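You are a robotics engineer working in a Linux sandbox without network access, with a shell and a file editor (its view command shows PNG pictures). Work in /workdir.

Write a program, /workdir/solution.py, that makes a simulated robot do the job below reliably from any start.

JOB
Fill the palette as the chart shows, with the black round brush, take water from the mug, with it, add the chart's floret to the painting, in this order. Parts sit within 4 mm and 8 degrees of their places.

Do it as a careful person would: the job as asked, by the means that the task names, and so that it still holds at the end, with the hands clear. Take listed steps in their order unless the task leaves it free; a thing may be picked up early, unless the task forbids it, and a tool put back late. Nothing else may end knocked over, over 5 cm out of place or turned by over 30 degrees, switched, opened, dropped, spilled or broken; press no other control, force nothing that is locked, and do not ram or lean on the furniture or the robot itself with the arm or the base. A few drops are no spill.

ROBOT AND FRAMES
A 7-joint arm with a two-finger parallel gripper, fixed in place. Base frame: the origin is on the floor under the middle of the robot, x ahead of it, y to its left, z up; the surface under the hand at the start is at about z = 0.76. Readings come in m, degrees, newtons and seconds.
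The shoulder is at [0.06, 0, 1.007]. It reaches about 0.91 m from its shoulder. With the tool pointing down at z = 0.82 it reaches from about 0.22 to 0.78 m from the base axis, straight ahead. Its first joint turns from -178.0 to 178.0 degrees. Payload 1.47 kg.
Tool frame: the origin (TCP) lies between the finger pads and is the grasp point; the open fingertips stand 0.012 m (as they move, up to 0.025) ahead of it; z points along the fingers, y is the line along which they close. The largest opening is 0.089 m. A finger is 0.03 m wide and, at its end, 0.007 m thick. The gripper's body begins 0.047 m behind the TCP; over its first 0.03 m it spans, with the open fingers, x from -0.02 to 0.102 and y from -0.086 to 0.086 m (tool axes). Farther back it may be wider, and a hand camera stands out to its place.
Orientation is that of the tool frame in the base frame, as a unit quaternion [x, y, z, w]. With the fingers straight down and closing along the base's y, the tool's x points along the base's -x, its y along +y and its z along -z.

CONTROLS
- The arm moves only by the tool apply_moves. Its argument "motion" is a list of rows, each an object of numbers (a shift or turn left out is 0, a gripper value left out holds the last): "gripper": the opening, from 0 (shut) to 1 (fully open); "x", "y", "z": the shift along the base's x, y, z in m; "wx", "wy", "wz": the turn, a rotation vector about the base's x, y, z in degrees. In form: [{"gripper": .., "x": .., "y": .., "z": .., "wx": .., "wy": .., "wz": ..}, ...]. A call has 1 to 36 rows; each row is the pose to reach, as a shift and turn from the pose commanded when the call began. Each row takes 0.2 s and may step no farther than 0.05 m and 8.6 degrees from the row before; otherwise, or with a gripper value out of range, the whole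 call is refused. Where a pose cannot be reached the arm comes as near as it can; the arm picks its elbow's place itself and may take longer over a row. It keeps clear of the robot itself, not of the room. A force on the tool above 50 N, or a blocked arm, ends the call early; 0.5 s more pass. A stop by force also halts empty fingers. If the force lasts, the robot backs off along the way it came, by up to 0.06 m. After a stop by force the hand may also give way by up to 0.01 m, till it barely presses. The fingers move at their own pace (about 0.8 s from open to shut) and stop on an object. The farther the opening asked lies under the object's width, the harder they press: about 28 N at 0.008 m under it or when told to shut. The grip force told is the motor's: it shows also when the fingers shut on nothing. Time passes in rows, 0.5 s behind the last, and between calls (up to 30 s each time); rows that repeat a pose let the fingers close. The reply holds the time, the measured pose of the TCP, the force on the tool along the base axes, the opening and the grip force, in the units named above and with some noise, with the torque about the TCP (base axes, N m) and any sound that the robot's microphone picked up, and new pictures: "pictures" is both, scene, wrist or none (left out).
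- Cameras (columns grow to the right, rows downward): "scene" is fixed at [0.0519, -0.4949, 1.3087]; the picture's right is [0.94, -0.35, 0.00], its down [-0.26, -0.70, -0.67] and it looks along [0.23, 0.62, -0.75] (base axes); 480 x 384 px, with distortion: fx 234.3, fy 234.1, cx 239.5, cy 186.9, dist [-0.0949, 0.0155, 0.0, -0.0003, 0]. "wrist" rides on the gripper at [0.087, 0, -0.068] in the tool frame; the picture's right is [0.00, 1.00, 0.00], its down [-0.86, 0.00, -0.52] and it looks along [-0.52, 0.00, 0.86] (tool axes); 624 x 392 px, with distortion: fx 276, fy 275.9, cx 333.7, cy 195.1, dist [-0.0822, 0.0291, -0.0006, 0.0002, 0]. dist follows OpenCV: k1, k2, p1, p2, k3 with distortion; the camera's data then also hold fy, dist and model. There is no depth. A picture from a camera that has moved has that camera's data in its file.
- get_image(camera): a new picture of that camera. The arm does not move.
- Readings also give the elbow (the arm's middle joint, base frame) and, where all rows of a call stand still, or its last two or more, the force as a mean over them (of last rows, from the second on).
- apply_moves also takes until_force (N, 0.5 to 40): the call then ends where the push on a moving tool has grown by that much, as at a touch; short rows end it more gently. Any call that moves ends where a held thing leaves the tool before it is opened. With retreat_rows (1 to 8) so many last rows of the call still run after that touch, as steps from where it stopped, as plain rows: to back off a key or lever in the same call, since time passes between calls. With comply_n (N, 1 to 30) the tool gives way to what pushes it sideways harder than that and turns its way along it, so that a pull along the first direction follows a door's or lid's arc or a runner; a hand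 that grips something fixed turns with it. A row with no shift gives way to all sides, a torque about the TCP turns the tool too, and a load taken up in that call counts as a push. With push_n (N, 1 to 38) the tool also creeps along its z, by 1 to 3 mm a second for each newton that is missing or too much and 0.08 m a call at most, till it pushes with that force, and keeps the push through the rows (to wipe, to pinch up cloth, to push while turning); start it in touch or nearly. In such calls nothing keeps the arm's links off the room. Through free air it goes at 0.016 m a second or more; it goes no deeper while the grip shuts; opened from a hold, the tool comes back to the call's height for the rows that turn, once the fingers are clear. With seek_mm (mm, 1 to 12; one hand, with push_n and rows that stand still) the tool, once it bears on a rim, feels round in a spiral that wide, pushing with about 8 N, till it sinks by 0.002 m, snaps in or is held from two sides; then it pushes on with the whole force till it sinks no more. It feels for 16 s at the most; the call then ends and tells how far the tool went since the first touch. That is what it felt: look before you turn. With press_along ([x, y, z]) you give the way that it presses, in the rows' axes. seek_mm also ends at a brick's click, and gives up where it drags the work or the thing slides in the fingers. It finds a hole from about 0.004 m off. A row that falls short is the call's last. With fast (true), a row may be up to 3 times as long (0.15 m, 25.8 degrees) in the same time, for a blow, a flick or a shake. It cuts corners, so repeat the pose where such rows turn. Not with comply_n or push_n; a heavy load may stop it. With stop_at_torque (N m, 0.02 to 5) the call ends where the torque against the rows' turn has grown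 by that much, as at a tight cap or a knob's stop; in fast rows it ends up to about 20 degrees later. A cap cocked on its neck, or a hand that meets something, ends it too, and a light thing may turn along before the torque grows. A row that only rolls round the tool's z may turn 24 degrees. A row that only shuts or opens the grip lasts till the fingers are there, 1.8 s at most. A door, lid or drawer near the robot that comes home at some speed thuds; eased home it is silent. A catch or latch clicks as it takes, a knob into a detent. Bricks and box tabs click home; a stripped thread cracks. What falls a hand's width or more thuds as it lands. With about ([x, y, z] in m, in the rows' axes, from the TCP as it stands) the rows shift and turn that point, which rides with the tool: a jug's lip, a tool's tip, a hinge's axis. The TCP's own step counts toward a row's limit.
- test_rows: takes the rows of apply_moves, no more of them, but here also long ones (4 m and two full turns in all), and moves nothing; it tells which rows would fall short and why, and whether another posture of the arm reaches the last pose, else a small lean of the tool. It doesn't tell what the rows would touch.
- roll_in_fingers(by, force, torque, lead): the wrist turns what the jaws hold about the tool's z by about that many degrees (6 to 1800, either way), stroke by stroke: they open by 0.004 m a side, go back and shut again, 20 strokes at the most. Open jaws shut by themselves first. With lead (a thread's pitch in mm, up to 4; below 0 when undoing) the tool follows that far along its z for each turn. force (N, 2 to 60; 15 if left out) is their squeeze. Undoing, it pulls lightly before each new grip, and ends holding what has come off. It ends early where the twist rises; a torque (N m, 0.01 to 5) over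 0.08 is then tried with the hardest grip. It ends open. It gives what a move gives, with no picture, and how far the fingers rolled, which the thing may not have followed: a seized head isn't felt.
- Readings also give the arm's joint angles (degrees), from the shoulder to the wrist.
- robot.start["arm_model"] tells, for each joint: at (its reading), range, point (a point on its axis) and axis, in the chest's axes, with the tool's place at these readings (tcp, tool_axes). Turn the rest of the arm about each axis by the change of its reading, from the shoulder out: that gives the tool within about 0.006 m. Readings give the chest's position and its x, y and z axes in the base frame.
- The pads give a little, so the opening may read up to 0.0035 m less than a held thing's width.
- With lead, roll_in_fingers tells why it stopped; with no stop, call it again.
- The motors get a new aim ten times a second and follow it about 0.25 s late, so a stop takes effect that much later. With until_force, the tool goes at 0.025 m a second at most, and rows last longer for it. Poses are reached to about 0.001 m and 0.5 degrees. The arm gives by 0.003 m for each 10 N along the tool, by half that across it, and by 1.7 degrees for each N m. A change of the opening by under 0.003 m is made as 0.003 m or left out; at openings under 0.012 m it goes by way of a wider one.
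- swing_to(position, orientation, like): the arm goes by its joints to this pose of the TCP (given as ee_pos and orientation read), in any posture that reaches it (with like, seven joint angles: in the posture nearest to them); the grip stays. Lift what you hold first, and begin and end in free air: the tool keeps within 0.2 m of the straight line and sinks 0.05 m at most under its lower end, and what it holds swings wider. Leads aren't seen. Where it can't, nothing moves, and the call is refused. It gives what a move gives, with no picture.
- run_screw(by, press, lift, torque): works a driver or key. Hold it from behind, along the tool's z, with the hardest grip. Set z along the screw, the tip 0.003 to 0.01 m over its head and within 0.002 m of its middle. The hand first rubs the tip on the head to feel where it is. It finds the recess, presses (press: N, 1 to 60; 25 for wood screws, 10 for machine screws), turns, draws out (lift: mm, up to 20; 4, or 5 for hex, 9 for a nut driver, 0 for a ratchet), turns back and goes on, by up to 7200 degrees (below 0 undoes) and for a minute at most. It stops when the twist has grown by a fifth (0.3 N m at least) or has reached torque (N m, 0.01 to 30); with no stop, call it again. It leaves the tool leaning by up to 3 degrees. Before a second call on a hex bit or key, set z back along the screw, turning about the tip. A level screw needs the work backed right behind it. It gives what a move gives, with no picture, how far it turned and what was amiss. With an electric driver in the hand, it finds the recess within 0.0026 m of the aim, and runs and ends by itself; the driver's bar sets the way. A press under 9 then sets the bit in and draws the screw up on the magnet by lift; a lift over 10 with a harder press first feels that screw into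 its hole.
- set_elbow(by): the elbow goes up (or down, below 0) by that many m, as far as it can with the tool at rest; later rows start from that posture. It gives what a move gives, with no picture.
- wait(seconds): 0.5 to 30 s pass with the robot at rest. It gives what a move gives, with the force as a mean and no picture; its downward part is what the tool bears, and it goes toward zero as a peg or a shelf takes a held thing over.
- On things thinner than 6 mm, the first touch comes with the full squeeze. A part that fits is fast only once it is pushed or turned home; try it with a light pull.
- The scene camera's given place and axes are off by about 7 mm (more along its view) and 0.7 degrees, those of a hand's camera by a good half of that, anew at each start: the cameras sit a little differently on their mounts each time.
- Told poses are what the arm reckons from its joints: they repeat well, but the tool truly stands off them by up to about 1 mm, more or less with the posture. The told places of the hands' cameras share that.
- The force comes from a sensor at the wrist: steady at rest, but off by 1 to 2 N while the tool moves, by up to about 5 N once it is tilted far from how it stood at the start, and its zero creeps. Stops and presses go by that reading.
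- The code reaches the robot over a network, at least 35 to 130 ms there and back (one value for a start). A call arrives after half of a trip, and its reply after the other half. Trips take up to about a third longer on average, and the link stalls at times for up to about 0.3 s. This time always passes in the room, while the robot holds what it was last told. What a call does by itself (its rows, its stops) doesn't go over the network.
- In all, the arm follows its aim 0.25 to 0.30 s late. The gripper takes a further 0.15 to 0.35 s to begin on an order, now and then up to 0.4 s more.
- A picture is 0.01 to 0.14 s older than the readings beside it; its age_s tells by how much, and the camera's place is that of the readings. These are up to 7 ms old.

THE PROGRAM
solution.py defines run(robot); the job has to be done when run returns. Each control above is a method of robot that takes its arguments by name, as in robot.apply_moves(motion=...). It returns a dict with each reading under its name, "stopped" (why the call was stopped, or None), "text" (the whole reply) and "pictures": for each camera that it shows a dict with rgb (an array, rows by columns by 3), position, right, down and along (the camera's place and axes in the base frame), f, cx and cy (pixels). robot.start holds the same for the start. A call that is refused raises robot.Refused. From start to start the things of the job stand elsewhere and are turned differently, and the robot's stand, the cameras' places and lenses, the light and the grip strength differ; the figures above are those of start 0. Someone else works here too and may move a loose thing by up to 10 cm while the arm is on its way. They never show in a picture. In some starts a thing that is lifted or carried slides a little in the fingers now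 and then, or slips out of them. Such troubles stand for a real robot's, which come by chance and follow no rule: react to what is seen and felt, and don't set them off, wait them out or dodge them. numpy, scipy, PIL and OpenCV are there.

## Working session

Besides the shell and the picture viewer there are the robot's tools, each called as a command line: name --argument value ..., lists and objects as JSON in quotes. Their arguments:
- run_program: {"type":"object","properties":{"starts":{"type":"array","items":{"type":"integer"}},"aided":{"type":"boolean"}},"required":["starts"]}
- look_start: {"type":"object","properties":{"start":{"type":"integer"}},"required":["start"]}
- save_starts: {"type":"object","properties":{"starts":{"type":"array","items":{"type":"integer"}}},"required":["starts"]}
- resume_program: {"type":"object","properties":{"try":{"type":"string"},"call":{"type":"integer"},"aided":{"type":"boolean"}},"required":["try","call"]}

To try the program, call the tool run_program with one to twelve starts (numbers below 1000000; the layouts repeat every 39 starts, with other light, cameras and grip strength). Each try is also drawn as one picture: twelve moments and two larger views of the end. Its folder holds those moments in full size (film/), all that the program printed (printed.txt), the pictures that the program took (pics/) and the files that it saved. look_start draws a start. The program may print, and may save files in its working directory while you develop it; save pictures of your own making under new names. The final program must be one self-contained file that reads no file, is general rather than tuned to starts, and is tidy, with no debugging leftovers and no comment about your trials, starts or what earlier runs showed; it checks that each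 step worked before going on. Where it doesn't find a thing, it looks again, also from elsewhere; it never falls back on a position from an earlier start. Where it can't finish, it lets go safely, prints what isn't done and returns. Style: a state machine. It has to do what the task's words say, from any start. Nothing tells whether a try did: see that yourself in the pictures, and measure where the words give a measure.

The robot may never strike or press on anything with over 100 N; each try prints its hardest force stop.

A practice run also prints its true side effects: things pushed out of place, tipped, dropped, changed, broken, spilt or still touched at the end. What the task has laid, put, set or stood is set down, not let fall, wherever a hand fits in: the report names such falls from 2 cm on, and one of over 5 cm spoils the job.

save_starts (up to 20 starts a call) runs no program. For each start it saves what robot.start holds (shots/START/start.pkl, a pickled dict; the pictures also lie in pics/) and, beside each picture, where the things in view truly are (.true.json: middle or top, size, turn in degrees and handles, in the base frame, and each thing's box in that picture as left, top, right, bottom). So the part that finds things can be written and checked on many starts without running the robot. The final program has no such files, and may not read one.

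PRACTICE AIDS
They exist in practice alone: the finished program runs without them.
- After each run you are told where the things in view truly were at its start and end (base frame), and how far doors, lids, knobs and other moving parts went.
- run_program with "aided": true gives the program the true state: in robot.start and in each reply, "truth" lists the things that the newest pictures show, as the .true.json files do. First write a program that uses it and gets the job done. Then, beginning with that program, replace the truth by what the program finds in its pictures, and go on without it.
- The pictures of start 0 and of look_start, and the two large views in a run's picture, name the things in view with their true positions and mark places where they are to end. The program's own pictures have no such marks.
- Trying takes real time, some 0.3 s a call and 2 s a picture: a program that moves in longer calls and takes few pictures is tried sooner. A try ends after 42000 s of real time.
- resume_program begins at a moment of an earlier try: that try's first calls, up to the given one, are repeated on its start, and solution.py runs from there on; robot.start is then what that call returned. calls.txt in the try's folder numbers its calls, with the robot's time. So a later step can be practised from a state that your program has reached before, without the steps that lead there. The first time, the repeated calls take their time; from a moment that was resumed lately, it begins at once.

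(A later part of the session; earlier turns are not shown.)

```bash
cd /workdir && cat src/80_job.py
```

```text
# ---------------------------------------------------------------- the job

PAN_LEAN = 20.0  # keeps the hand's body over the mug's rim, and the held pan in full view
PAN_OPENING = 0.027
PAN_SQUEEZE = 0.013
PAN_RELEASE = 0.024
PAN_GRIP_DEPTH = 0.0065  # of the fingers' lowest corner under the paint's face
PAN_GRIP_BACK = 0.008  # of that corner behind the pan's middle
RESCUE_GRIPS = ((0, 0.008, 0.027), (90, 0.010, 0.038), (-90, 0.010, 0.038), (0, -0.004, 0.024),
                (0, 0.018, 0.024))  # the turn from the pan's length, the corner's place, the opening
SEATED_FACE = FLOOR_HEIGHT + PAN_HEIGHT - DIVIDER_HEIGHT  # a seated pan's paint over the dividers
CARRY = 0.027  # a carried pan's paint over the desk
HOVER = 0.045  # of the fingers over the desk, between pans
BRUSH_LEAN = 55.0  # so that the brush slants down like a pen once the tool is upright
BRUSH_OPENING = 0.022
BRUSH_GRIP = np.array([-0.0075, 0.0, 0.016])  # where the brush's axis crosses the pads
GRIP_TO_BUTT = 0.064
STEADY = 0.0008  # the brush's point is seen again within this, unless it has slid
DIP = 0.016  # of the brush's point under the water
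BEND = 1500  # pixels that the brush's point shifts in the picture for each metre of press
FIRST_BEND = 1.0  # and at the first touch
PRESS = 0.0024  # how far the tuft is pressed onto the paper
TRIES = 4  # a step may go wrong this often
VISITS = 20  # and be taken this often in all


class State(Enum):
    FIND_PALETTE = auto()
    MEASURE_CAMERA = auto()
    READ_CHART = auto()
    FIND_PANS = auto()
    GRIP_PAN = auto()
    SEAT_PAN = auto()
    RESCUE_PAN = auto()
    SET_PAN_DOWN = auto()
    FEEL_PAPER = auto()
    GRIP_BRUSH = auto()
    WET_BRUSH = auto()
    LOAD_BRUSH = auto()
    GAUGE_TUFT = auto()
    PLAN_FLORET = auto()
    PAINT_STROKE = auto()
    PUT_BRUSH_BACK = auto()
    LET_GO = auto()
    RETREAT = auto()
    DONE = auto()


PAN_STATES = (State.FIND_PANS, State.GRIP_PAN, State.SEAT_PAN, State.RESCUE_PAN, State.SET_PAN_DOWN)
BRUSH_STATES = (State.WET_BRUSH, State.LOAD_BRUSH, State.GAUGE_TUFT, State.PLAN_FLORET,
                State.PAINT_STROKE, State.PUT_BRUSH_BACK)


class Job:
    """Each state is the method of its name; it gives the next state or raises Trouble."""

    def __init__(self, robot):
        self.arm = Arm(robot)
        self.visits, self.troubles = Counter(), Counter()
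        self.survey = None
        self.palette = None
        self.desk_touches = []
        self.tones = None  # the chart's colours, slot by slot
        self.violet = None  # the violet pan's slot
        self.loose = {}  # the pans that are yet to be seated, by their slots
        self.doubted = set()  # slots whose pans may lie askew
        self.slot = None
        self.rescues = 0
        self.spare = None  # a bare place on the desk
        self.filled = False
        self.paper_z = None
        self.sheet = None
        self.foot = None  # of the floret
        self.brush_rest = self.brush_seen = None  # the brush as it lay at first, and when last seen
        self.grip = self.tip = None  # of the held brush, in the tool frame
        self.wet = False
        self.strokes = list(FAN)  # that are yet to be painted
        self.overlong = False
        self.brush_out = False

    @property
    def desk_z(self):
        return float(np.median(self.desk_touches or [DESK_Z]))

    def step(self, state):
        self.visits[state, self.slot] += 1
        if self.visits[state, self.slot] > VISITS:
            raise Trouble("this step keeps coming round")
        return getattr(self, state.name.lower())()

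    def recover(self, state):
        """The state that follows trouble in `state`."""
        self.troubles[state, self.slot] += 1
        if state in (State.LET_GO, State.RETREAT):
            return State(state.value + 1)
        if self.troubles[state, self.slot] >= TRIES:
            return State.LET_GO
        if state is State.MEASURE_CAMERA:
            return State.FIND_PALETTE
        if state in PAN_STATES:
            return State.SET_PAN_DOWN if self.arm.holds else State.FIND_PANS
        if state in BRUSH_STATES and not self.arm.holds:
            return State.GRIP_BRUSH
        if state in (State.GRIP_BRUSH, State.PAINT_STROKE) and self.arm.holds:
            return State.WET_BRUSH if self.strokes else State.PUT_BRUSH_BACK
        return state

    def undone(self):
        steps = {"filling the palette": not self.filled, "taking water from the mug": not self.wet,
                 "painting the floret": self.strokes, "keeping the strokes within 2 cm": self.overlong,
                 "putting the brush back": self.brush_out}
        return [step for step, left in steps.items() if left]

    # ---- looking about

    def search(self, finder, near, distance):
        """The first thing that `finder` finds in views from over `near` and from round about it."""
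        for x, y in ((0, 0), (-0.06, 0.1), (-0.06, -0.12), (-0.16, 0), (0, 0.24), (0, -0.26), (-0.28, 0)):
            found = finder(self.arm.look_at(at_height(near + [x, y, 0], self.desk_z), distance))
            if found is not None:
                return found
        return None

    def find_palette(self):
        arm = self.arm
        arm.face_forward()
        arm.set_opening(PAN_SQUEEZE)
        for x, y in ((0.5, 0.04), (0.55, 0.25), (0.55, -0.2), (0.7, 0.0), (0.38, 0.0)):
            self.survey = arm.look_at(np.array([x, y, DESK_Z]), 0.35)
            self.palette = find_palette(self.survey)
            if self.palette:
                return State.MEASURE_CAMERA
        raise Trouble("the palette is not to be seen")

    def measure_camera(self):
        """Fits the camera's mount to four views of the palette, a touch on it and the fingers."""
        arm = self.arm
        views, palettes = [], []
        for turn, lean in ((0, 40), (-65, 0), (65, 0), (0, PAN_LEAN)):
            views.append(arm.look_at(self.palette.centre, 0.19, self.palette.yaw + turn, lean))
            palettes.append(track_palette(views[-1], self.palette))
            if palettes[-1] is None:
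                raise Trouble("the palette is not where it was")
        mount, palette, play = measure_mount(views, palettes, arm.mount)
        if play > 0.0025:
            raise Trouble("the views of the palette disagree")
        arm.raise_elbow()
        arm.mount, arm.point = mount, FINGER_CORNER
        rail = palette.place([-0.0023, 0.0, 0.0])
        arm.move((rail + 0.007 * UP, tool_axes(palette.yaw, PAN_LEAN)))
        if not arm.feel(rail - 0.006 * UP):
            raise Trouble("the palette is not to be felt")
        self.palette = Palette(at_height(palette.centre, arm.place[2]), palette.yaw)
        self.desk_touches = [arm.place[2] - DIVIDER_HEIGHT]
        arm.mount[:3] += (arm.place[2] - palette.centre[2]) * arm.axes[2]
        self.survey.remount(arm.mount)
        LOG('fing', self.survey.finger_offset() * 1e3, 'dz', (arm.place[2] - palette.centre[2]) * 1e3)
        arm.mount[1] -= self.survey.finger_offset()
        LOG('cal', arm.mount * 1e3, palette.centre * 1e3, palette.yaw, play, arm.place[2])
        return State.READ_CHART

    def read_chart(self):
        for turn, distance in ((-8, 0.36), (-30, 0.36), (20, 0.36), (-8, 0.44)):
            heading = self.palette.yaw + turn
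            target = self.palette.centre + 0.36 * toward(heading) + 0.06 * UP
            swatches = read_chart(self.arm.look_at(target, distance, heading, 80))
            if swatches:
                self.tones, self.violet = swatches[0], violet_swatch(swatches[1])
                return State.FIND_PANS
        raise Trouble("the chart is not to be read")

    def locate_palette(self, view):
        """Updates the palette's pose from a view; tells whether it still was about in its place."""
        palette = track_palette(view, self.palette)
        stayed = palette is not None and apart(palette.centre, self.palette.centre) < 0.006
        if not stayed:
            palette = self.search(find_palette, self.palette.place([-0.08, 0, 0]), 0.35)
        if palette is None:
            raise Trouble("the palette is not to be seen")
        self.palette = Palette(at_height(palette.centre, self.desk_z + DIVIDER_HEIGHT), palette.yaw)
        return stayed

    # ---- filling the palette

    def seated(self, slot, pan):
        return (apart(pan.centre, self.palette.slot(slot)) < 0.0035
                and abs(wrap(pan.yaw - self.palette.yaw, 180)) < 7)

    def find_pans(self):
        """Takes stock of all twelve pans, in the palette or out of it."""
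        arm, sightings = self.arm, []
        spots = ((-0.06, 0), (-0.07, 0.17), (-0.05, -0.17), (-0.17, -0.12), (-0.17, 0.12),
                 (0.05, 0.25), (0.05, -0.2))
        for count, (x, y) in enumerate(spots, start=1):
            view = arm.look_at(self.palette.place([x, y, 0]), 0.28)
            if count == 1:
                self.locate_palette(view)
            if count == 2:
                plan = Plan(view, self.palette.place([-0.1, 0, -DIVIDER_HEIGHT]), (0.06, 0.12), 0.002)
                points, room = plan.bare_spots(~self.palette.covers(plan.points))
                self.spare = points[room.argmax()]
            for pan in find_pans(view, at_height(view.eye, self.desk_z + PAN_HEIGHT), (0.22, 0.3)):
                same = [seen for seen in sightings if apart(seen[0].centre, pan.centre) < 0.013]
                if same:
                    same[0].append(pan)
                else:
                    sightings.append([pan])
            colours = [np.mean([pan.colour for pan in seen], axis=0) for seen in sightings]
            pans = {slot: sightings[index][0] for slot, index in pair_colours(self.tones, colours).items()}
            self.loose = {slot: pan for slot, pan in pans.items()
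                          if slot in self.doubted or not self.seated(slot, pan)}
            LOG('pans', count, len(sightings), len(pans), list(self.loose))
            self.filled = len(pans) == len(self.tones) and not self.loose
            if self.filled:
                return State.FEEL_PAPER if self.strokes else State.RETREAT
            if len(pans) == len(self.tones) and count >= 3:
                return self.next_pan()
        raise Trouble("some pans are not to be seen")

    def next_pan(self):
        if not self.loose:
            return State.FIND_PANS
        astray = [slot for slot, pan in self.loose.items()
                  if slot in self.doubted or self.palette.covers(pan.centre, 0.01)]
        self.slot = min(astray or self.loose)
        return State.RESCUE_PAN if astray else State.GRIP_PAN

    def aim_at_pan(self, heading, back=PAN_GRIP_BACK):
        """The tool's axes for a grip on a pan; moves then steer the middle of that pan's face."""
        axes = tool_axes(heading, PAN_LEAN)
        self.arm.point = FINGER_CORNER + (back * toward(heading) + PAN_GRIP_DEPTH * UP) @ axes
        return axes

    def grip_pan(self):
        arm, pan = self.arm, self.loose.pop(self.slot)
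        arm.raise_elbow(drift=30.0)
        axes = self.aim_at_pan(pan.yaw)
        hover = at_height(pan.centre, self.desk_z + HOVER)
        view = arm.move(arm.rise(hover[2]), (hover, axes), opening=PAN_OPENING, look=True)
        pan = fit_pan(view, pan.centre, pan.yaw)
        self.doubted.add(self.slot)
        if pan is None:
            raise Trouble("the pan is not where it was")
        arm.move((pan.centre + 0.010 * UP, self.aim_at_pan(pan.yaw)))
        early = arm.touch(pan.centre, 0.006)
        LOG('touch', self.slot, early * 1e3)
        if early > 0:
            raise Trouble("the fingers do not get down beside the pan")
        self.desk_touches.append(arm.place[2] - PAN_GRIP_DEPTH)
        arm.set_opening(PAN_SQUEEZE, lift=PAN_HEIGHT - PAN_GRIP_DEPTH)
        if not arm.holds or arm.opening > 0.022:
            raise Trouble("the fingers missed the pan")
        return State.SEAT_PAN

    def seat_pan(self):
        """Lets go only when the fingers reach the dividers, for then the pan is between them."""
        arm = self.arm
        for nudge in ((0, 0), (0, 0), (0, 0.001), (0, -0.001), (0.0012, 0), (-0.0012, 0)):
            seat = self.palette.slot(self.slot) + PAN_GRIP_DEPTH * UP
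            over = at_height(seat, self.desk_z + CARRY)
            view = arm.move(arm.rise(over[2]), (over, self.aim_at_pan(self.palette.yaw)),
                            (seat + 0.009 * UP, None), pace=0.03, look=True)
            slide = pan_slide(view, arm.place, self.palette.yaw)
            LOG('held', arm.opening, slide if slide is None else slide * 1e3)
            if not arm.holds or slide is None:
                raise Trouble("the pan slipped in the fingers")
            if not self.locate_palette(view):
                continue
            shift = spin(self.palette.yaw) @ [nudge[0] - slide.mean(), nudge[1], PAN_GRIP_DEPTH]
            seat = self.palette.slot(self.slot) + shift
            arm.move((seat + 0.006 * UP, self.aim_at_pan(self.palette.yaw)))
            LOG('MARK', 1e3 * (seat - arm.axes @ arm.point))
            early = arm.touch(seat, 0.0008)
            LOG('seat', (arm.place - seat) * 1e3)
            if early < 0.0013:
                break
        else:
            raise Trouble("the pan does not go into its slot")
        pressing = not arm.reply["stopped"]  # after a stop the hand has already given way
        arm.set_opening(PAN_RELEASE, lift=0.0007 + 0.001 * pressing)
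        view = arm.move(arm.rise(self.desk_z + HOVER), look=True)
        self.locate_palette(view)
        face = self.palette.slot(self.slot) + SEATED_FACE * UP
        pan = fit_pan(view, face, self.palette.yaw, slack=0.002)
        LOG('seated', pan and (pan.centre - face) @ spin(self.palette.yaw) * 1e3, self.palette.centre * 1e3)
        if pan is None or not self.seated(self.slot, pan):
            raise Trouble("the pan does not sit in its slot")
        self.doubted.discard(self.slot)
        return self.next_pan()

    def rescue_pan(self):
        """Takes up a pan that may lie tilted, on something or hemmed in, by any grip that holds."""
        arm, last = self.arm, self.loose.pop(self.slot)
        arm.point = FINGER_CORNER
        view = arm.look_at(last.centre, 0.19)
        pans = find_pans(view, last.centre + 0.004 * UP, 0.04, slack=0.003)
        match = pair_colours([self.tones[self.slot]], [pan.colour for pan in pans])
        LOG('rescue', self.slot, match and pans[match[0]])
        if not match:
            raise Trouble("the pan is not where it was")
        pan = pans[match[0]]
        hover = at_height(pan.centre, self.desk_z + 0.034)
        if self.seated(self.slot, pan):
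            face = self.palette.slot(self.slot) + SEATED_FACE * UP
            arm.move((hover, tool_axes(pan.yaw, PAN_LEAN)), (face + 0.008 * UP, None), opening=0.008)
            early = arm.touch(face, 0.003)
            LOG('top', early * 1e3)
            if early < 0.0015:
                self.doubted.discard(self.slot)
< truncated lines 310-314 >
... turn) < 120 else wrap(pan.yaw + turn, 180)
            axes = self.aim_at_pan(heading, back)
            arm.move(arm.rise(hover[2]), (hover, axes), opening=opening)
            arm.touch(at_height(hover, self.desk_z), 0.0)
            arm.set_opening(PAN_SQUEEZE, lift=0.0007 + finger_reach(0.02) - finger_reach(opening))
            LOG('  grip', turn, back, (arm.place[2] - self.desk_z - PAN_GRIP_DEPTH) * 1e3, arm.opening)
            if arm.holds:
                return State.SET_PAN_DOWN
        raise Trouble("the pan is not to be gripped")

    def set_pan_down(self):
        """Stands the held pan on the bare desk, from where it can be gripped afresh."""
        arm = self.arm
        heading = self.palette.yaw
        if arm.opening > 0.025:
            heading += np.copysign(90, bearing(arm.axes[:, 0]))
        over = at_height(self.spare, max(arm.place[2] + 0.014, self.desk_z + CARRY))
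        arm.move(arm.rise(over[2]), (over, tool_axes(heading, PAN_LEAN)), pace=0.03)
        arm.touch(self.spare, 0.0)
        arm.set_opening(arm.opening + 0.012)
        self.doubted.discard(self.slot)
        self.rescues = 0
        return State.FIND_PANS

    # ---- taking up the brush

    def locate_sheet(self):
        """The painting, and a map of it."""
        def finder(view):
            sheet = find_sheet(view, self.desk_z)
            return (sheet, Plan(view, sheet.centre, 0.11, 0.001)) if sheet else None

        found = self.search(finder, self.palette.place([0.16, -0.07, 0]), 0.32)
        if found is None:
            raise Trouble("the painting is not to be seen")
        return found

    def bare_paper(self, sheet, plan):
        """The roomiest bare spot of the painting that an upright tool reaches."""
        points, room = plan.bare_spots(sheet.margin(plan.points) > 0)
        too_far = np.maximum(np.linalg.norm((points - SHOULDER)[:, :2], axis=1) - 0.72, 0)
        if self.brush_rest:
            room = np.minimum(room, abs(np.cross(points - self.brush_rest.butt, self.brush_rest.way)[:, 2]))
        best = (room - 0.5 * too_far).argmax()
        LOG('sheet', sheet.centre * 1e3, sheet.yaw, points[best] * 1e3, room[best])
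        if room[best] < 0.02:
            raise Trouble("the painting has no bare place for the floret")
        return points[best]

    def feel_paper(self):
        arm = self.arm
        sheet, plan = self.locate_sheet()
        spot = self.bare_paper(sheet, plan)
        arm.raise_elbow()
        arm.point = FINGER_CORNER
        axes = tool_axes(bearing(spot), PAN_LEAN)
        arm.move((spot + 0.05 * UP, axes), opening=PAN_SQUEEZE)
        heights = []
        for _ in range(3):
            arm.move((spot + 0.007 * UP, axes), pace=0.015)
            heights.append(arm.touch(spot, 0.008))
        LOG('paper', np.array(heights) * 1e3, spot * 1e3, self.desk_z * 1e3)
        if abs(np.median(heights)) > 0.005:
            raise Trouble("the paper is not to be felt")
        self.paper_z = spot[2] + np.median(heights)
        return State.GRIP_BRUSH

    def locate_brush(self):
        z = self.desk_z + 0.013
        brush = self.search(lambda view: find_brush(view, z), self.palette.place([0.1, 0.0, 0]), 0.3)
        if brush is None:
            raise Trouble("the black brush is not to be seen")
        return brush

    def grip_brush(self):
        arm = self.arm
        arm.move(arm.rise(self.desk_z + OVER_ALL), opening=PAN_SQUEEZE)
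        brush = self.locate_brush()
        heading = wrap(bearing(brush.way), 180)
        views = [arm.look_at(brush.middle + spin(heading) @ [-0.058, side, 0], 0.27, heading)
                 for side in (-0.085, 0.085)]
        sightings = [trace_brush(view, brush.middle, heading) for view in views]
        if not all(sightings):
            raise Trouble("the brush is not where it was")
        brush = cross_sightings(views, sightings)
        LOG('brush', brush.butt * 1e3, brush.tip * 1e3)
        grip = brush.butt + GRIP_TO_BUTT * brush.way
        axes = tool_axes(bearing(brush.way), BRUSH_LEAN)
        arm.point = BRUSH_GRIP
        view = arm.move((at_height(grip, arm.place[2]), axes), (grip + 0.022 * UP, None),
                        opening=BRUSH_OPENING, look=True)
        expected = view.project(brush.tip)
        pixel = tuft_pixel(view, expected)
        LOG('pregrip', expected, pixel)
        seen_twice = self.brush_seen and apart(self.brush_seen.tip, brush.tip) < 0.004
        self.brush_seen = brush
        if (pixel is None or abs(pixel[1] - expected[1]) > 12) and not seen_twice:
            raise Trouble("the brush's point does not show where it was")
        met = arm.feel(grip, pace=0.002)
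        LOG('gripb', met, (arm.place - grip) * 1e3)
        if arm.place[2] > grip[2] + 0.010:
            raise Trouble("the fingers do not get down beside the brush")
        arm.set_opening(0.0, lift=0.001 * met)
        if not arm.holds:
            raise Trouble("the fingers missed the brush")
        self.brush_rest, self.brush_out = self.brush_rest or brush, True
        self.grip, self.tip = (np.array([grip, brush.tip]) - arm.tcp) @ arm.axes * [1, 0, 1]
        arm.move(arm.rise(self.desk_z + 0.06), pace=0.015)
        return State.WET_BRUSH if self.strokes else State.PUT_BRUSH_BACK

    def carry_tuft(self, goal, axes):
        """Takes the brush's point up, across and down to `goal`, and looks."""
        arm = self.arm
        arm.point = self.tip
        z = max(goal[2], arm.place[2])
        view = arm.move(arm.rise(z), (at_height(goal, z), axes), (goal, None), pace=0.03, look=True)
        if not arm.holds:
            raise Trouble("the brush slipped out of the fingers")
        return view

    def sight_tuft(self, goal, heading):
        """Finds the brush's point anew, over pale ground about `goal`; tells how far it has slid."""
        for x, y in ((0, 0), (0, 0.014), (0, -0.014), (0.025, 0), (0.05, 0.014), (-0.02, 0.028)):
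            view = self.carry_tuft(goal + spin(heading) @ [x, y, 0], tool_axes(heading, 0))
            pixel = tuft_pixel(view, view.project(self.arm.place))
            if pixel is not None:
                break
        else:
            raise Trouble("the brush's point is not to be seen")
        eye, ray = view.to_tool(view.eye), view.rays(pixel) @ view.tool
        nearest = eye + (self.grip - eye) @ ray * ray
        tip = nearest + ray * np.sqrt(abs(sum((self.tip - self.grip) ** 2 - (nearest - self.grip) ** 2)))
        tip[1] = 0
        slid = np.linalg.norm(tip - self.tip)
        LOG('tuft', pixel, tip * 1e3, slid * 1e3)
        self.arm.point = self.tip = tip
        return slid

    def sight_over_lid(self):
        """Locates the palette and sights the tuft over its lid; gives the dabbing spot and the slide."""
        for _ in range(2):
            view = self.carry_tuft(self.palette.place([0.09, 0, 0.045]), tool_axes(self.palette.yaw, 0))
            if self.locate_palette(view):
                self.arm.raise_elbow()
                well = dabbing_spot(view, self.palette)
                return well, self.sight_tuft(well + 0.035 * UP, self.palette.yaw)
        raise Trouble("the palette is not where it was")

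    # ---- water and paint

    def plan_dip(self, mug):
        """The tool's axes, and the places of the brush's point over the mug and in its water."""
        heading, sunk = bearing(mug - SHOULDER), MUG_HEIGHT - WATER_HEIGHT + DIP
        entry = at_height(mug - 0.012 * toward(heading), self.desk_z + MUG_HEIGHT + 0.03)
        for lean in range(8, 20, 2):
            axes = tool_axes(heading, lean)
            way = axes @ unit(self.tip - self.grip)
            dip = at_height(mug - way / way[2] * (sunk / 2 + 0.002), self.desk_z + MUG_HEIGHT - sunk)
            if all(reachable(point - axes @ self.tip, axes) for point in (entry, dip)):
                break
        return axes, entry, dip

    def wet_brush(self):
        arm = self.arm
        self.sight_over_lid()
        near = self.palette.place([0.19, -0.08, 0])
        mug = self.search(lambda view: find_mug(view, self.desk_z), near, 0.34)
        for _ in range(3):
            if mug is None:
                raise Trouble("the mug is not to be seen")
            axes, entry, dip = self.plan_dip(mug)
            aim, mug = mug, find_mug(self.carry_tuft(entry, axes), self.desk_z)
            LOG('mug', aim * 1e3, None if mug is None else mug * 1e3, np.degrees(np.arcsin(axes[2, 0])))
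            if mug is not None and apart(aim, mug) < 0.008:
                break
        else:
            raise Trouble("the mug is not where it was")
        dip = self.plan_dip(mug)[2]
        met = arm.feel(dip, pace=0.004)
        LOG('dip', met, (arm.place - dip) * 1e3)
        self.wet = arm.holds and not met and arm.place[2] < dip[2] + DIP / 3
        arm.move((entry, None), pace=0.01)
        if not self.wet:
            raise Trouble("the tuft did not get into the water")
        return State.LOAD_BRUSH

    def load_brush(self):
        """Rubs the wet tuft over the violet pan, unless it slid so far that it may have missed the water."""
        if self.sight_over_lid()[1] > 0.012:
            return State.WET_BRUSH
        face = self.palette.slot(self.violet) + SEATED_FACE * UP
        rub = [(face + spin(self.palette.yaw) @ [x, 0, z], None)
               for x, z in ((0.007, 0.004), (0.004, -0.0025), (-0.007, -0.0025), (-0.007, 0.004))]
        self.arm.move((face + 0.02 * UP, None))
        self.arm.move(*rub * 2, pace=0.003)
        return State.GAUGE_TUFT

    def gauge_tuft(self):
        """Finds the height of the brush's point by how the tuft bends on a mixing well of the lid."""
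        arm, heights, rows = self.arm, [], []
        well = self.sight_over_lid()[0]
        for height in (0.015, 0.011, 0.007, 0.004, *np.arange(0.002, -0.009, -0.0007)):
            view = arm.move((well + height * UP, tool_axes(self.palette.yaw, 0)), pace=0.003, look=True)
            pixel = tuft_pixel(view, view.project(arm.place))
            LOG('  g', round(height * 1e3, 2), round((view.from_tool(self.tip)[2] - well[2]) * 1e3, 2), pixel)
            if pixel is None:
                raise Trouble("the brush's point is not to be seen")
            heights.append(view.from_tool(self.tip)[2] - well[2])
            rows.append(pixel[1])
            pressed = (np.mean(rows[:2]) - rows - FIRST_BEND) / BEND
            if pressed[-1] > 0.0024:
                break
        else:
            raise Trouble("the tuft does not touch the lid")
        sight = self.tip - arm.mount[:3] * [1, 0, 1]
        contacts = (heights + pressed)[pressed > 0.0005]
        self.tip = self.tip + sight / sight[2] * np.median(contacts)
        LOG('tip', self.tip * 1e3, contacts * 1e3)
        if len(contacts) < 2 or np.ptp(contacts) > 0.002:
            raise Trouble("the readings of the tuft's bend do not bear each other out")
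        return State.PLAN_FLORET

    # ---- the floret

    def plan_floret(self):
        """Chooses the floret's foot; that of a begun floret goes with the painting."""
        sheet, plan = self.locate_sheet()
        closer = find_sheet(self.arm.look_at(sheet.centre - 0.03 * toward(sheet.yaw), 0.23), self.desk_z)
        LOG('closer', closer and (closer.centre - sheet.centre) * 1e3)
        if closer is None or apart(closer.centre, sheet.centre) > 0.005:
            sheet, plan = self.locate_sheet()
        if len(self.strokes) == len(FAN):
            self.foot = at_height(self.bare_paper(sheet, plan), self.paper_z)
        elif apart(sheet.centre, self.sheet.centre) > 0.005:
            self.foot = sheet.centre + spin(sheet.yaw - self.sheet.yaw) @ (self.foot - self.sheet.centre)
        self.sheet = sheet
        return State.PAINT_STROKE

    def paint_stroke(self):
        """Pulls one stroke down to the foot, with the tuft trailing."""
        arm, yaw = self.arm, self.sheet.yaw + self.strokes[0]
        heading = (yaw + self.sheet.yaw) / 2
        hover = self.foot - 0.009 * toward(heading) + 0.03 * UP
        if self.sight_tuft(hover, heading) > STEADY:
            return State.GAUGE_TUFT
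        line = [(self.foot + run * toward(yaw) + z * UP, tool_axes(heading, 0)) for run, z in (
            (STROKE_LENGTH + 0.005, 0.005), (STROKE_LENGTH - PRESS, -PRESS), (0, -PRESS), (0, 0.005))]
        arm.move(line[0], pace=0.006)
        arm.move(*line[1:], pace=0.0025)
        LOG('foot', self.foot * 1e3, yaw)
        length = stroke_length(self.carry_tuft(hover, tool_axes(heading, 6)), self.foot, yaw)
        LOG('stroke', length, arm.reply['joint angles'])
        if length < 0.010:
            raise Trouble("a stroke left a short or broken line")
        self.overlong |= length > 0.020
        self.strokes.pop(0)
        return State.PAINT_STROKE if self.strokes else State.PUT_BRUSH_BACK

    # ---- clearing away

    def lay_brush(self):
        """Lays the brush where it first lay, butt first, so that the tuft stays off the paper."""
        arm, rest = self.arm, self.brush_rest
        held = self.tip - self.grip
        lean = 91.5 + max(rest.slope, 0) - np.degrees(np.arctan2(held[0], held[2]))
        grip = rest.tip - rest.way * np.linalg.norm(held)
        arm.point = self.grip
        z = max(arm.place[2], self.desk_z + 0.06)
        arm.move(arm.rise(z), (at_height(grip, z), tool_axes(bearing(rest.way), min(lean, 66))),
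                 (grip + 0.012 * UP, None), pace=0.02)
        arm.feel(grip - 0.012 * UP, force=2.5)
        LOG('down', arm.reply['stopped'], (arm.place - grip) * 1e3, lean)
        arm.set_opening(BRUSH_OPENING)
        arm.move(arm.rise(self.desk_z + 0.06), pace=0.015)

    def put_brush_back(self):
        if self.arm.holds:
            self.sight_tuft(self.foot - 0.009 * toward(self.sheet.yaw) + 0.045 * UP, self.sheet.yaw)
            self.lay_brush()
        brush, rest = self.locate_brush(), self.brush_rest
        LOG('back', (brush.middle - rest.middle) * 1e3, bearing(brush.way) - bearing(rest.way))
        if apart(brush.middle, rest.middle) > 0.03 or brush.way @ rest.way < 0.94:
            raise Trouble("the brush does not lie in its place")
        self.brush_out = False
        return State.FIND_PANS

    def let_go(self):
        """Sets down what the fingers hold when the job cannot go on."""
        if self.arm.holds and self.brush_out:
            self.lay_brush()
            self.brush_out = False
        elif self.arm.holds:
            self.set_pan_down()
        return State.RETREAT

    def retreat(self):
        self.arm.move(self.arm.rise(self.desk_z + OVER_ALL))
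        return State.DONE


def run(robot):
    job, state = Job(robot), State.FIND_PALETTE
    while state is not State.DONE:
        try:
            state = job.step(state)
        except (Trouble, robot.Refused, ValueError) as trouble:
            print(f"{state.name}: {trouble}")
            state = job.recover(state)
    print(f"Not done: {', '.join(job.undone())}." if job.undone() else "The job is done.")
```

View /workdir/v/a.png

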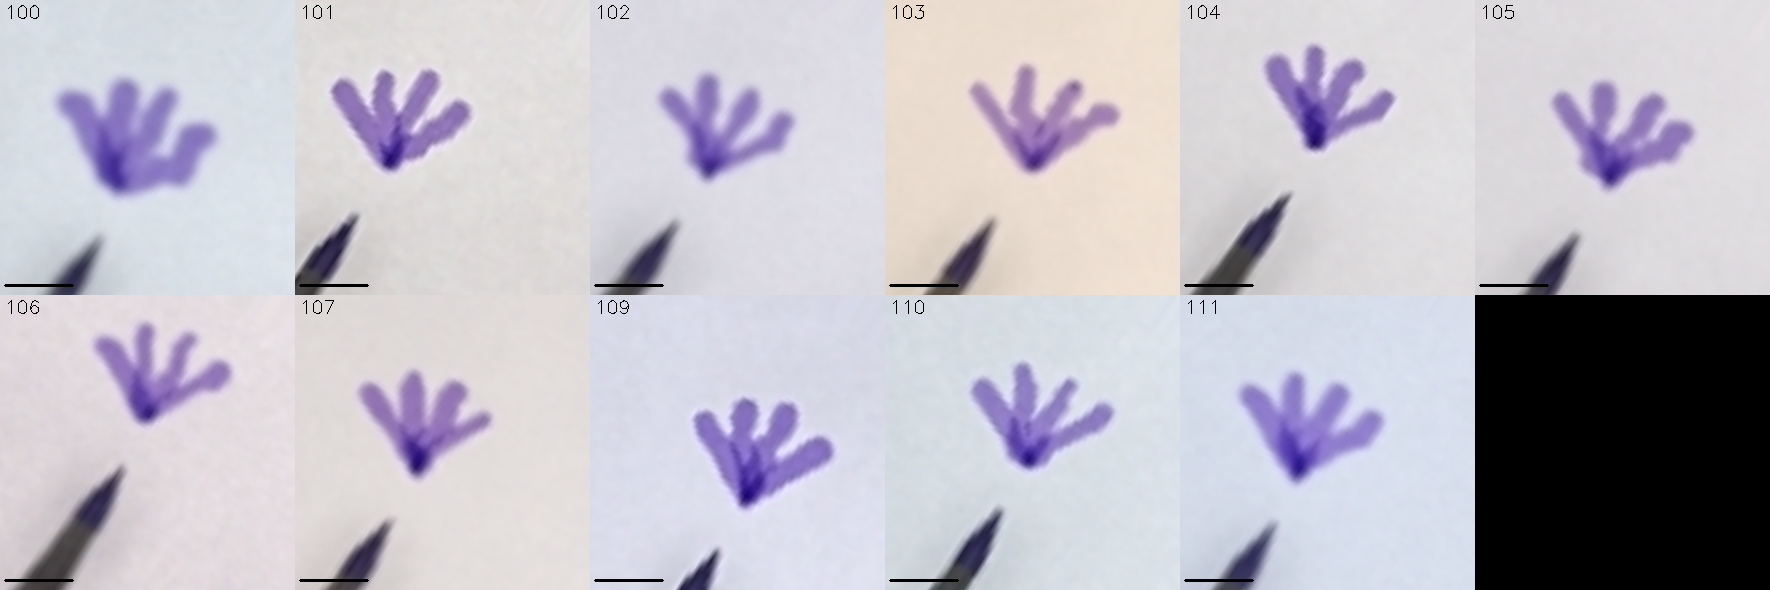

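View /workdir/runs/029_start108/film.png

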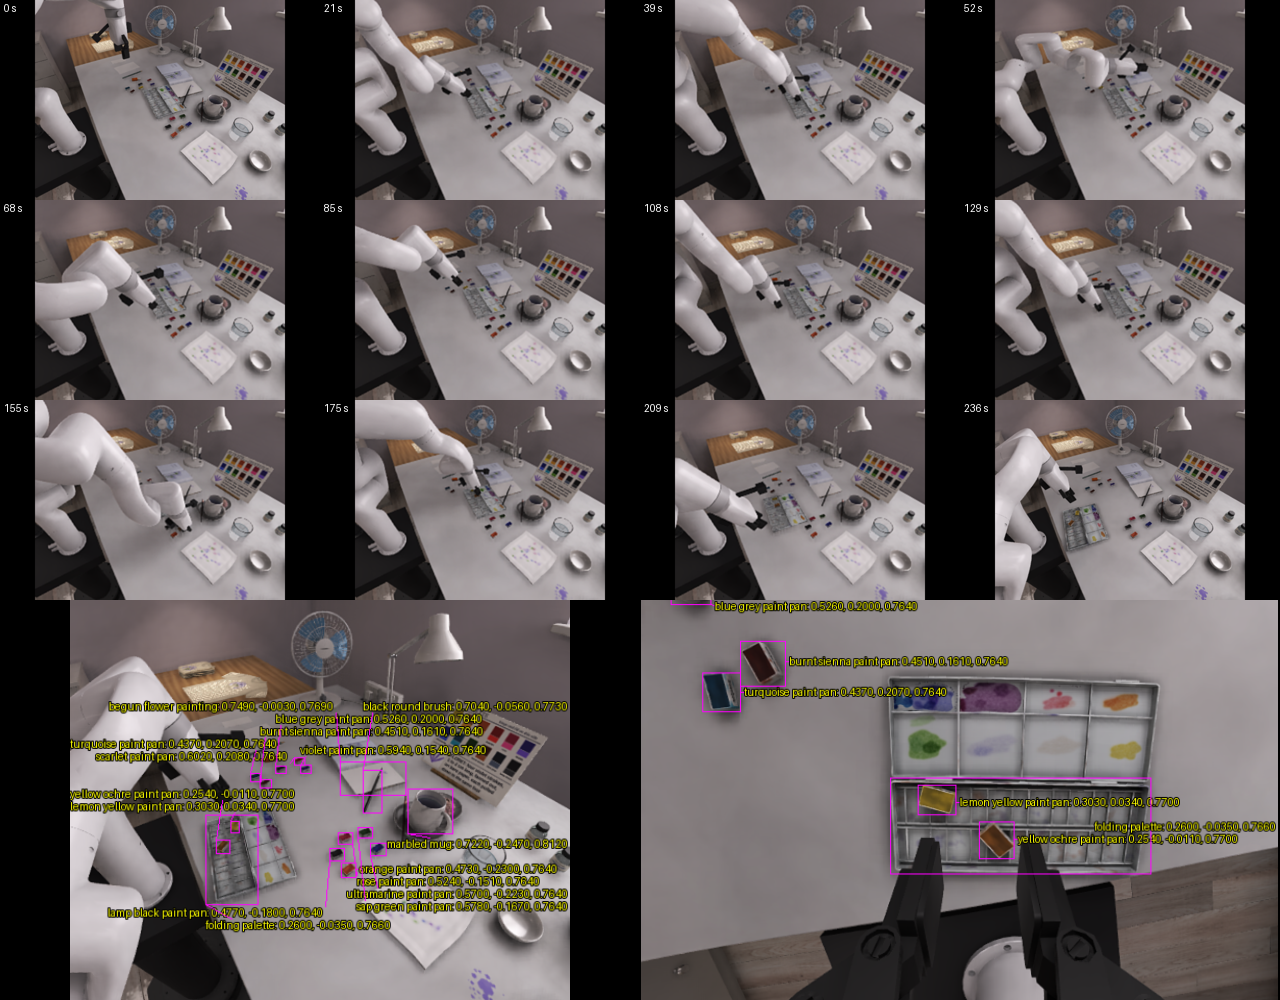

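```bash
cd /workdir && cat runs/029_start108/calls.txt | cut -c1-220; ls runs/029_start108/pics | grep png; cat src/70_arm.py; sed -n 305,320p src/80_job.py
```

```text
1 3.6 s apply_moves
2 7.2 s apply_moves
3 8.4 s apply_moves
4 9.8 s swing_to
5 11.0 s apply_moves
6 13.2 s apply_moves
7 15.2 s apply_moves
8 20.8 s apply_moves
9 22.5 s apply_moves
10 24.5 s swing_to
11 25.9 s apply_moves
12 29.1 s apply_moves
13 34.0 s apply_moves
14 37.2 s apply_moves
15 39.0 s apply_moves
16 41.4 s apply_moves
17 45.4 s apply_moves
18 46.6 s apply_moves
19 52.1 s swing_to
20 53.3 s apply_moves
21 55.9 s apply_moves
22 57.5 s apply_moves
23 61.8 s swing_to
24 63.0 s apply_moves
25 65.2 s apply_moves
26 68.4 s apply_moves
27 69.8 s apply_moves
28 72.4 s swing_to
29 73.6 s apply_moves
30 77.3 s apply_moves
31 79.2 s apply_moves
32 81.3 s swing_to
33 82.9 s apply_moves
34 85.5 s apply_moves
35 88.2 s apply_moves
36 91.4 s apply_moves
37 94.6 s apply_moves
38 96.2 s apply_moves
39 101.9 s apply_moves
40 103.1 s apply_moves
41 105.1 s apply_moves
42 107.7 s apply_moves
43 112.0 s apply_moves
44 113.8 s apply_moves
45 116.2 s apply_moves
46 118.9 s apply_moves
47 122.1 s apply_moves
48 125.0 s apply_moves
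49 126.3 s apply_moves
50 129.4 s apply_moves
51 130.6 s apply_moves
52 132.4 s apply_moves
53 135.0 s apply_moves
54 136.5 s apply_moves
55 138.3 s apply_moves
56 139.5 s apply_moves
57 141.3 s apply_moves
58 142.5 s apply_moves
59 144.4 s apply_moves
60 146.3 s swing_to
61 147.9 s apply_moves
62 150.7 s apply_moves
63 151.9 s apply_moves
64 155.2 s apply_moves
65 156.4 s apply_moves
66 158.2 s apply_moves
67 161.4 s apply_moves
68 164.0 s apply_moves
69 166.7 s apply_moves
70 169.9 s apply_moves
71 172.6 s apply_moves
72 174.6 s apply_moves
73 180.1 s apply_moves
74 181.3 s apply_moves
75 183.1 s apply_moves
76 185.3 s apply_moves
77 189.3 s apply_moves
78 191.1 s apply_moves
79 193.1 s apply_moves
80 194.5 s swing_to
81 196.3 s apply_moves
82 198.5 s apply_moves
83 200.4 s apply_moves
84 205.7 s apply_moves
85 208.8 s apply_moves
86 210.2 s apply_moves
87 211.5 s apply_moves
88 213.9 s apply_moves
89 215.9 s apply_moves
90 221.4 s apply_moves
91 222.6 s apply_moves
92 224.4 s apply_moves
93 226.0 s apply_moves
94 227.0 s apply_moves
95 228.0 s apply_moves
96 229.4 s apply_moves
97 230.4 s apply_moves
98 232.2 s apply_moves
99 233.0 s apply_moves
100 234.8 s apply_moves
101 236.2 s apply_moves
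000_scene.png
000_wrist.png
009_wrist.png
010_wrist.png
016_wrist.png
017_wrist.png
019_wrist.png
023_wrist.png
029_wrist.png
035_wrist.png
036_wrist.png
042_wrist.png
047_wrist.png
049_wrist.png
050_wrist.png
052_wrist.png
063_wrist.png
064_wrist.png
065_wrist.png
067_wrist.png
073_wrist.png
079_wrist.png
084_wrist.png
090_wrist.png
091_wrist.png
093_wrist.png
094_wrist.png
095_wrist.png
109_wrist.png
110_wrist.png
111_wrist.png
112_wrist.png
117_wrist.png
# ---------------------------------------------------------------- the arm

WRIST_BEHIND_TCP = 0.243
WRIST_REACH = 0.705
HOME = np.array([0.46, 0.0, 1.0])
OVER_ALL = 0.15  # a height over the desk that clears the mug and the glass
ELBOW_UP = [0.0, 0.0, 0.0, 100.0, 0.0, 80.0, 0.0]
FINGER_CORNER = np.array([-0.015, 0.0, 0.025])  # the fingers' lowest edge when the tool leans


class Trouble(Exception):
    """A step did not work out."""


def reachable(tcp, axes):
    return np.linalg.norm(tcp - WRIST_BEHIND_TCP * axes[:, 2] - SHOULDER) < WRIST_REACH


class Arm:
    """Moves in the base frame. `point` is the point of the tool frame that a move steers."""

    def __init__(self, robot):
        self.robot = robot
        self.mount = told_mount(robot.start)
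        self.point = np.zeros(3)
        self.readings = 0
        self._note(robot.start)

    def _note(self, reply, aim=None):
        """Takes the pose from a reply; while moves reach their aims, their scatter is averaged out."""
        self.reply, self.opening = reply, float(reply["opening"])
        tcp, turn = np.array(reply["ee_pos"], float), Rotation.from_quat(reply["orientation"])
        if aim is None or np.linalg.norm(aim[0] - tcp) > 0.004:
            self.readings = 0
        else:
            self.readings = min(self.readings + 1, 8)
            trust = 1 - 1 / self.readings
            tcp += trust * (aim[0] - tcp)
            lacking = (Rotation.from_matrix(aim[1]) * turn.inv()).as_rotvec()
            turn = Rotation.from_rotvec(trust * lacking) * turn
        self.tcp, self.axes = tcp, turn.as_matrix()

    @property
    def place(self):
        return self.tcp + self.axes @ self.point

    @property
    def holds(self):
        return self.opening > 0.004 and self.reply["grip_force"] > 5

    def _run(self, poses, opening=None, **options):
        """Goes through TCP poses, one a row; tells whether something stopped the arm."""
        for first in range(0, len(poses), 36):
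            rows = []
            for tcp, axes in poses[first:first + 36]:
                turn = Rotation.from_matrix(axes @ self.axes.T).as_rotvec(degrees=True)
                row = dict(zip(("x", "y", "z", "wx", "wy", "wz"), map(float, [*tcp - self.tcp, *turn])))
                if opening is not None:
                    row["gripper"] = opening / FULL_OPENING
                rows.append(row)
            reply = self.robot.apply_moves(motion=rows, **options)
            self._note(reply, None if reply["stopped"] else (tcp, axes))
            if reply["stopped"]:
                return True
        return False

    def _path(self, stops, pace):
        """Evenly paced poses through (place, axes) stops; axes of None stay as they were."""
        poses, place, axes = [], self.place, self.axes
        for goal, goal_axes in stops:
            goal_axes = axes if goal_axes is None else goal_axes
            turn = Rotation.from_matrix(goal_axes @ axes.T).as_rotvec()
            way, angle = np.linalg.norm(goal - place), np.linalg.norm(turn)
            count = int(max(way / pace, (way + angle * np.linalg.norm(self.point)) / 0.045,
                            np.degrees(angle) / 8)) + 1
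            for share in np.arange(1, count + 1) / count:
                between = Rotation.from_rotvec(share * turn).as_matrix() @ axes
                poses.append((place + share * (goal - place) - between @ self.point, between))
            place, axes = goal, goal_axes
        return poses

    def move(self, *stops, pace=0.04, opening=None, look=False):
        """Goes through the stops and comes to rest; with `look`, gives the view from there."""
        poses = self._path(stops, pace) or [(self.tcp, self.axes)]
        if self._run(poses + poses[-1:] * 2, opening, pictures="wrist" if look else "none"):
            raise Trouble(f"a move was stopped ({self.reply['stopped']})")
        if np.linalg.norm(poses[-1][0] - self.tcp) > 0.012:
            raise Trouble("a move fell short")
        return View(self.reply, self.mount) if look else None

    def feel(self, goal, force=3.0, pace=0.0012):
        """Creeps toward `goal`; tells whether the tool met something on the way."""
        return self._run(self._path([(goal, None)], pace), until_force=force)

    def touch(self, goal, depth, force=3.0):
        """Feels down through `goal`, `depth` past it at most; tells how far over it the tool stands."""
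        self.feel(goal - depth * UP, force)
        return self.place[2] - goal[2]

    def rise(self, z):
        """The stop straight over the tool at the height `z`, if it is still below that."""
        return at_height(self.place, max(z, self.place[2])), None

    def set_opening(self, opening, lift=0.0):
        """Moves the fingers, after a lift that keeps them from dragging what they stand on."""
        if lift:
            self.move((self.place + lift * UP, None))
        self._run([(self.tcp, self.axes)] * 4, opening)

    def face_forward(self):
        """Unwinds the wrist till the camera is on the far side of the fingers."""
        heading = bearing(self.axes[:, 0])
        unwound = self.reply["joint angles"][6] - bearing(self.tcp)
        turn = unwound - wrap(heading + unwound)
        for share in (0.5, 1.0):
            self.move(self.rise(HOME[2]), (HOME, tool_axes(heading + share * turn, 0)))
        self.raise_elbow()

    def raise_elbow(self, drift=20.0):
        """Undoes, in free air, a drift of the posture toward the joints' ends, and comes back."""
        if abs(self.reply["joint angles"][2]) > drift:
            back = self.place, self.axes
            self.move(self.rise(DESK_Z + OVER_ALL))
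            with suppress(self.robot.Refused):
                self._note(self.robot.swing_to(position=self.tcp.tolist(), like=ELBOW_UP,
                                               orientation=self.reply["orientation"]))
            LOG('elbow', self.reply["joint angles"])
            self.move(back)

    def look_at(self, target, distance, heading=0.0, lean=LOOK_DOWN):
        """The view of `target` from that far, or from as near to that as the arm reaches."""
        axes = tool_axes(heading, lean)
        sight = tool_axes(heading, lean - LOOK_DOWN)[:, 2]
        tcp = target - distance * sight - axes @ self.mount[:3]
        while not reachable(tcp, axes):
            tcp = tcp - 0.005 * toward(bearing(tcp - SHOULDER))
        goal = tcp + axes @ self.point
        self.raise_elbow(drift=45.0)
        return self.move(self.rise(goal[2]), (goal, axes), look=True)


            arm.move((hover, tool_axes(pan.yaw, PAN_LEAN)), (face + 0.008 * UP, None), opening=0.008)
            early = arm.touch(face, 0.003)
            LOG('top', early * 1e3)
            if early < 0.0015:
                self.doubted.discard(self.slot)
                return self.next_pan()
        for _ in RESCUE_GRIPS:
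            turn, back, opening = RESCUE_GRIPS[self.rescues % len(RESCUE_GRIPS)]
            self.rescues += 1
            heading = wrap(pan.yaw + turn) if abs(pan.yaw + turn) < 120 else wrap(pan.yaw + turn, 180)
            axes = self.aim_at_pan(heading, back)
            arm.move(arm.rise(hover[2]), (hover, axes), opening=opening)
            arm.touch(at_height(hover, self.desk_z), 0.0)
            arm.set_opening(PAN_SQUEEZE, lift=0.0007 + finger_reach(0.02) - finger_reach(opening))
            LOG('  grip', turn, back, (arm.place[2] - self.desk_z - PAN_GRIP_DEPTH) * 1e3, arm.opening)
            if arm.holds:
```

```bash
cd /workdir; P=runs/029_start108/pics; python3 dev/show.py v/a.png 1 $P/063_wrist.png $P/064_wrist.png $P/065_wrist.png $P/067_wrist.png $P/073_wrist.png $P/079_wrist.png $P/084_wrist.png $P/090_wrist.png $P/091_wrist.png $P/093_wrist.png $P/094_wrist.png $P/095_wrist.png; python3 dev/show.py v/b.png 1 $P/109_wrist.png $P/110_wrist.png $P/111_wrist.png $P/112_wrist.png $P/117_wrist.png; cat dev/show.py; ls runs/029_start108/film
```

```text
import pickle,cv2,sys,numpy as np
# show.py out scale files...
out,sc=sys.argv[1],float(sys.argv[2])
ims=[]
for f in sys.argv[3:]:
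    if f.endswith('.pkl'):
        p=list(pickle.load(open(f,'rb'))['pictures'].values())[0]['rgb'][...,::-1]
    else: p=cv2.imread(f)
    if p.shape[1]==624: p=p[::-1,::-1]
    ims.append(cv2.resize(p,None,fx=sc,fy=sc,interpolation=cv2.INTER_CUBIC))
nc=max(1,int(1900//ims[0].shape[1])); nc=min(nc,len(ims))
H=max(i.shape[0] for i in ims);W=max(i.shape[1] for i in ims)
ims=[cv2.copyMakeBorder(i,0,H-i.shape[0],0,W-i.shape[1],0) for i in ims]
while len(ims)%nc: ims.append(np.zeros_like(ims[0]))
cv2.imwrite(out,np.vstack([np.hstack(ims[i:i+nc]) for i in range(0,len(ims),nc)]))
00_0s.png
01_21s.png
02_39s.png
03_52s.png
04_68s.png
05_85s.png
06_108s.png
07_129s.png
08_155s.png
09_175s.png
10_209s.png
11_236s.png
```

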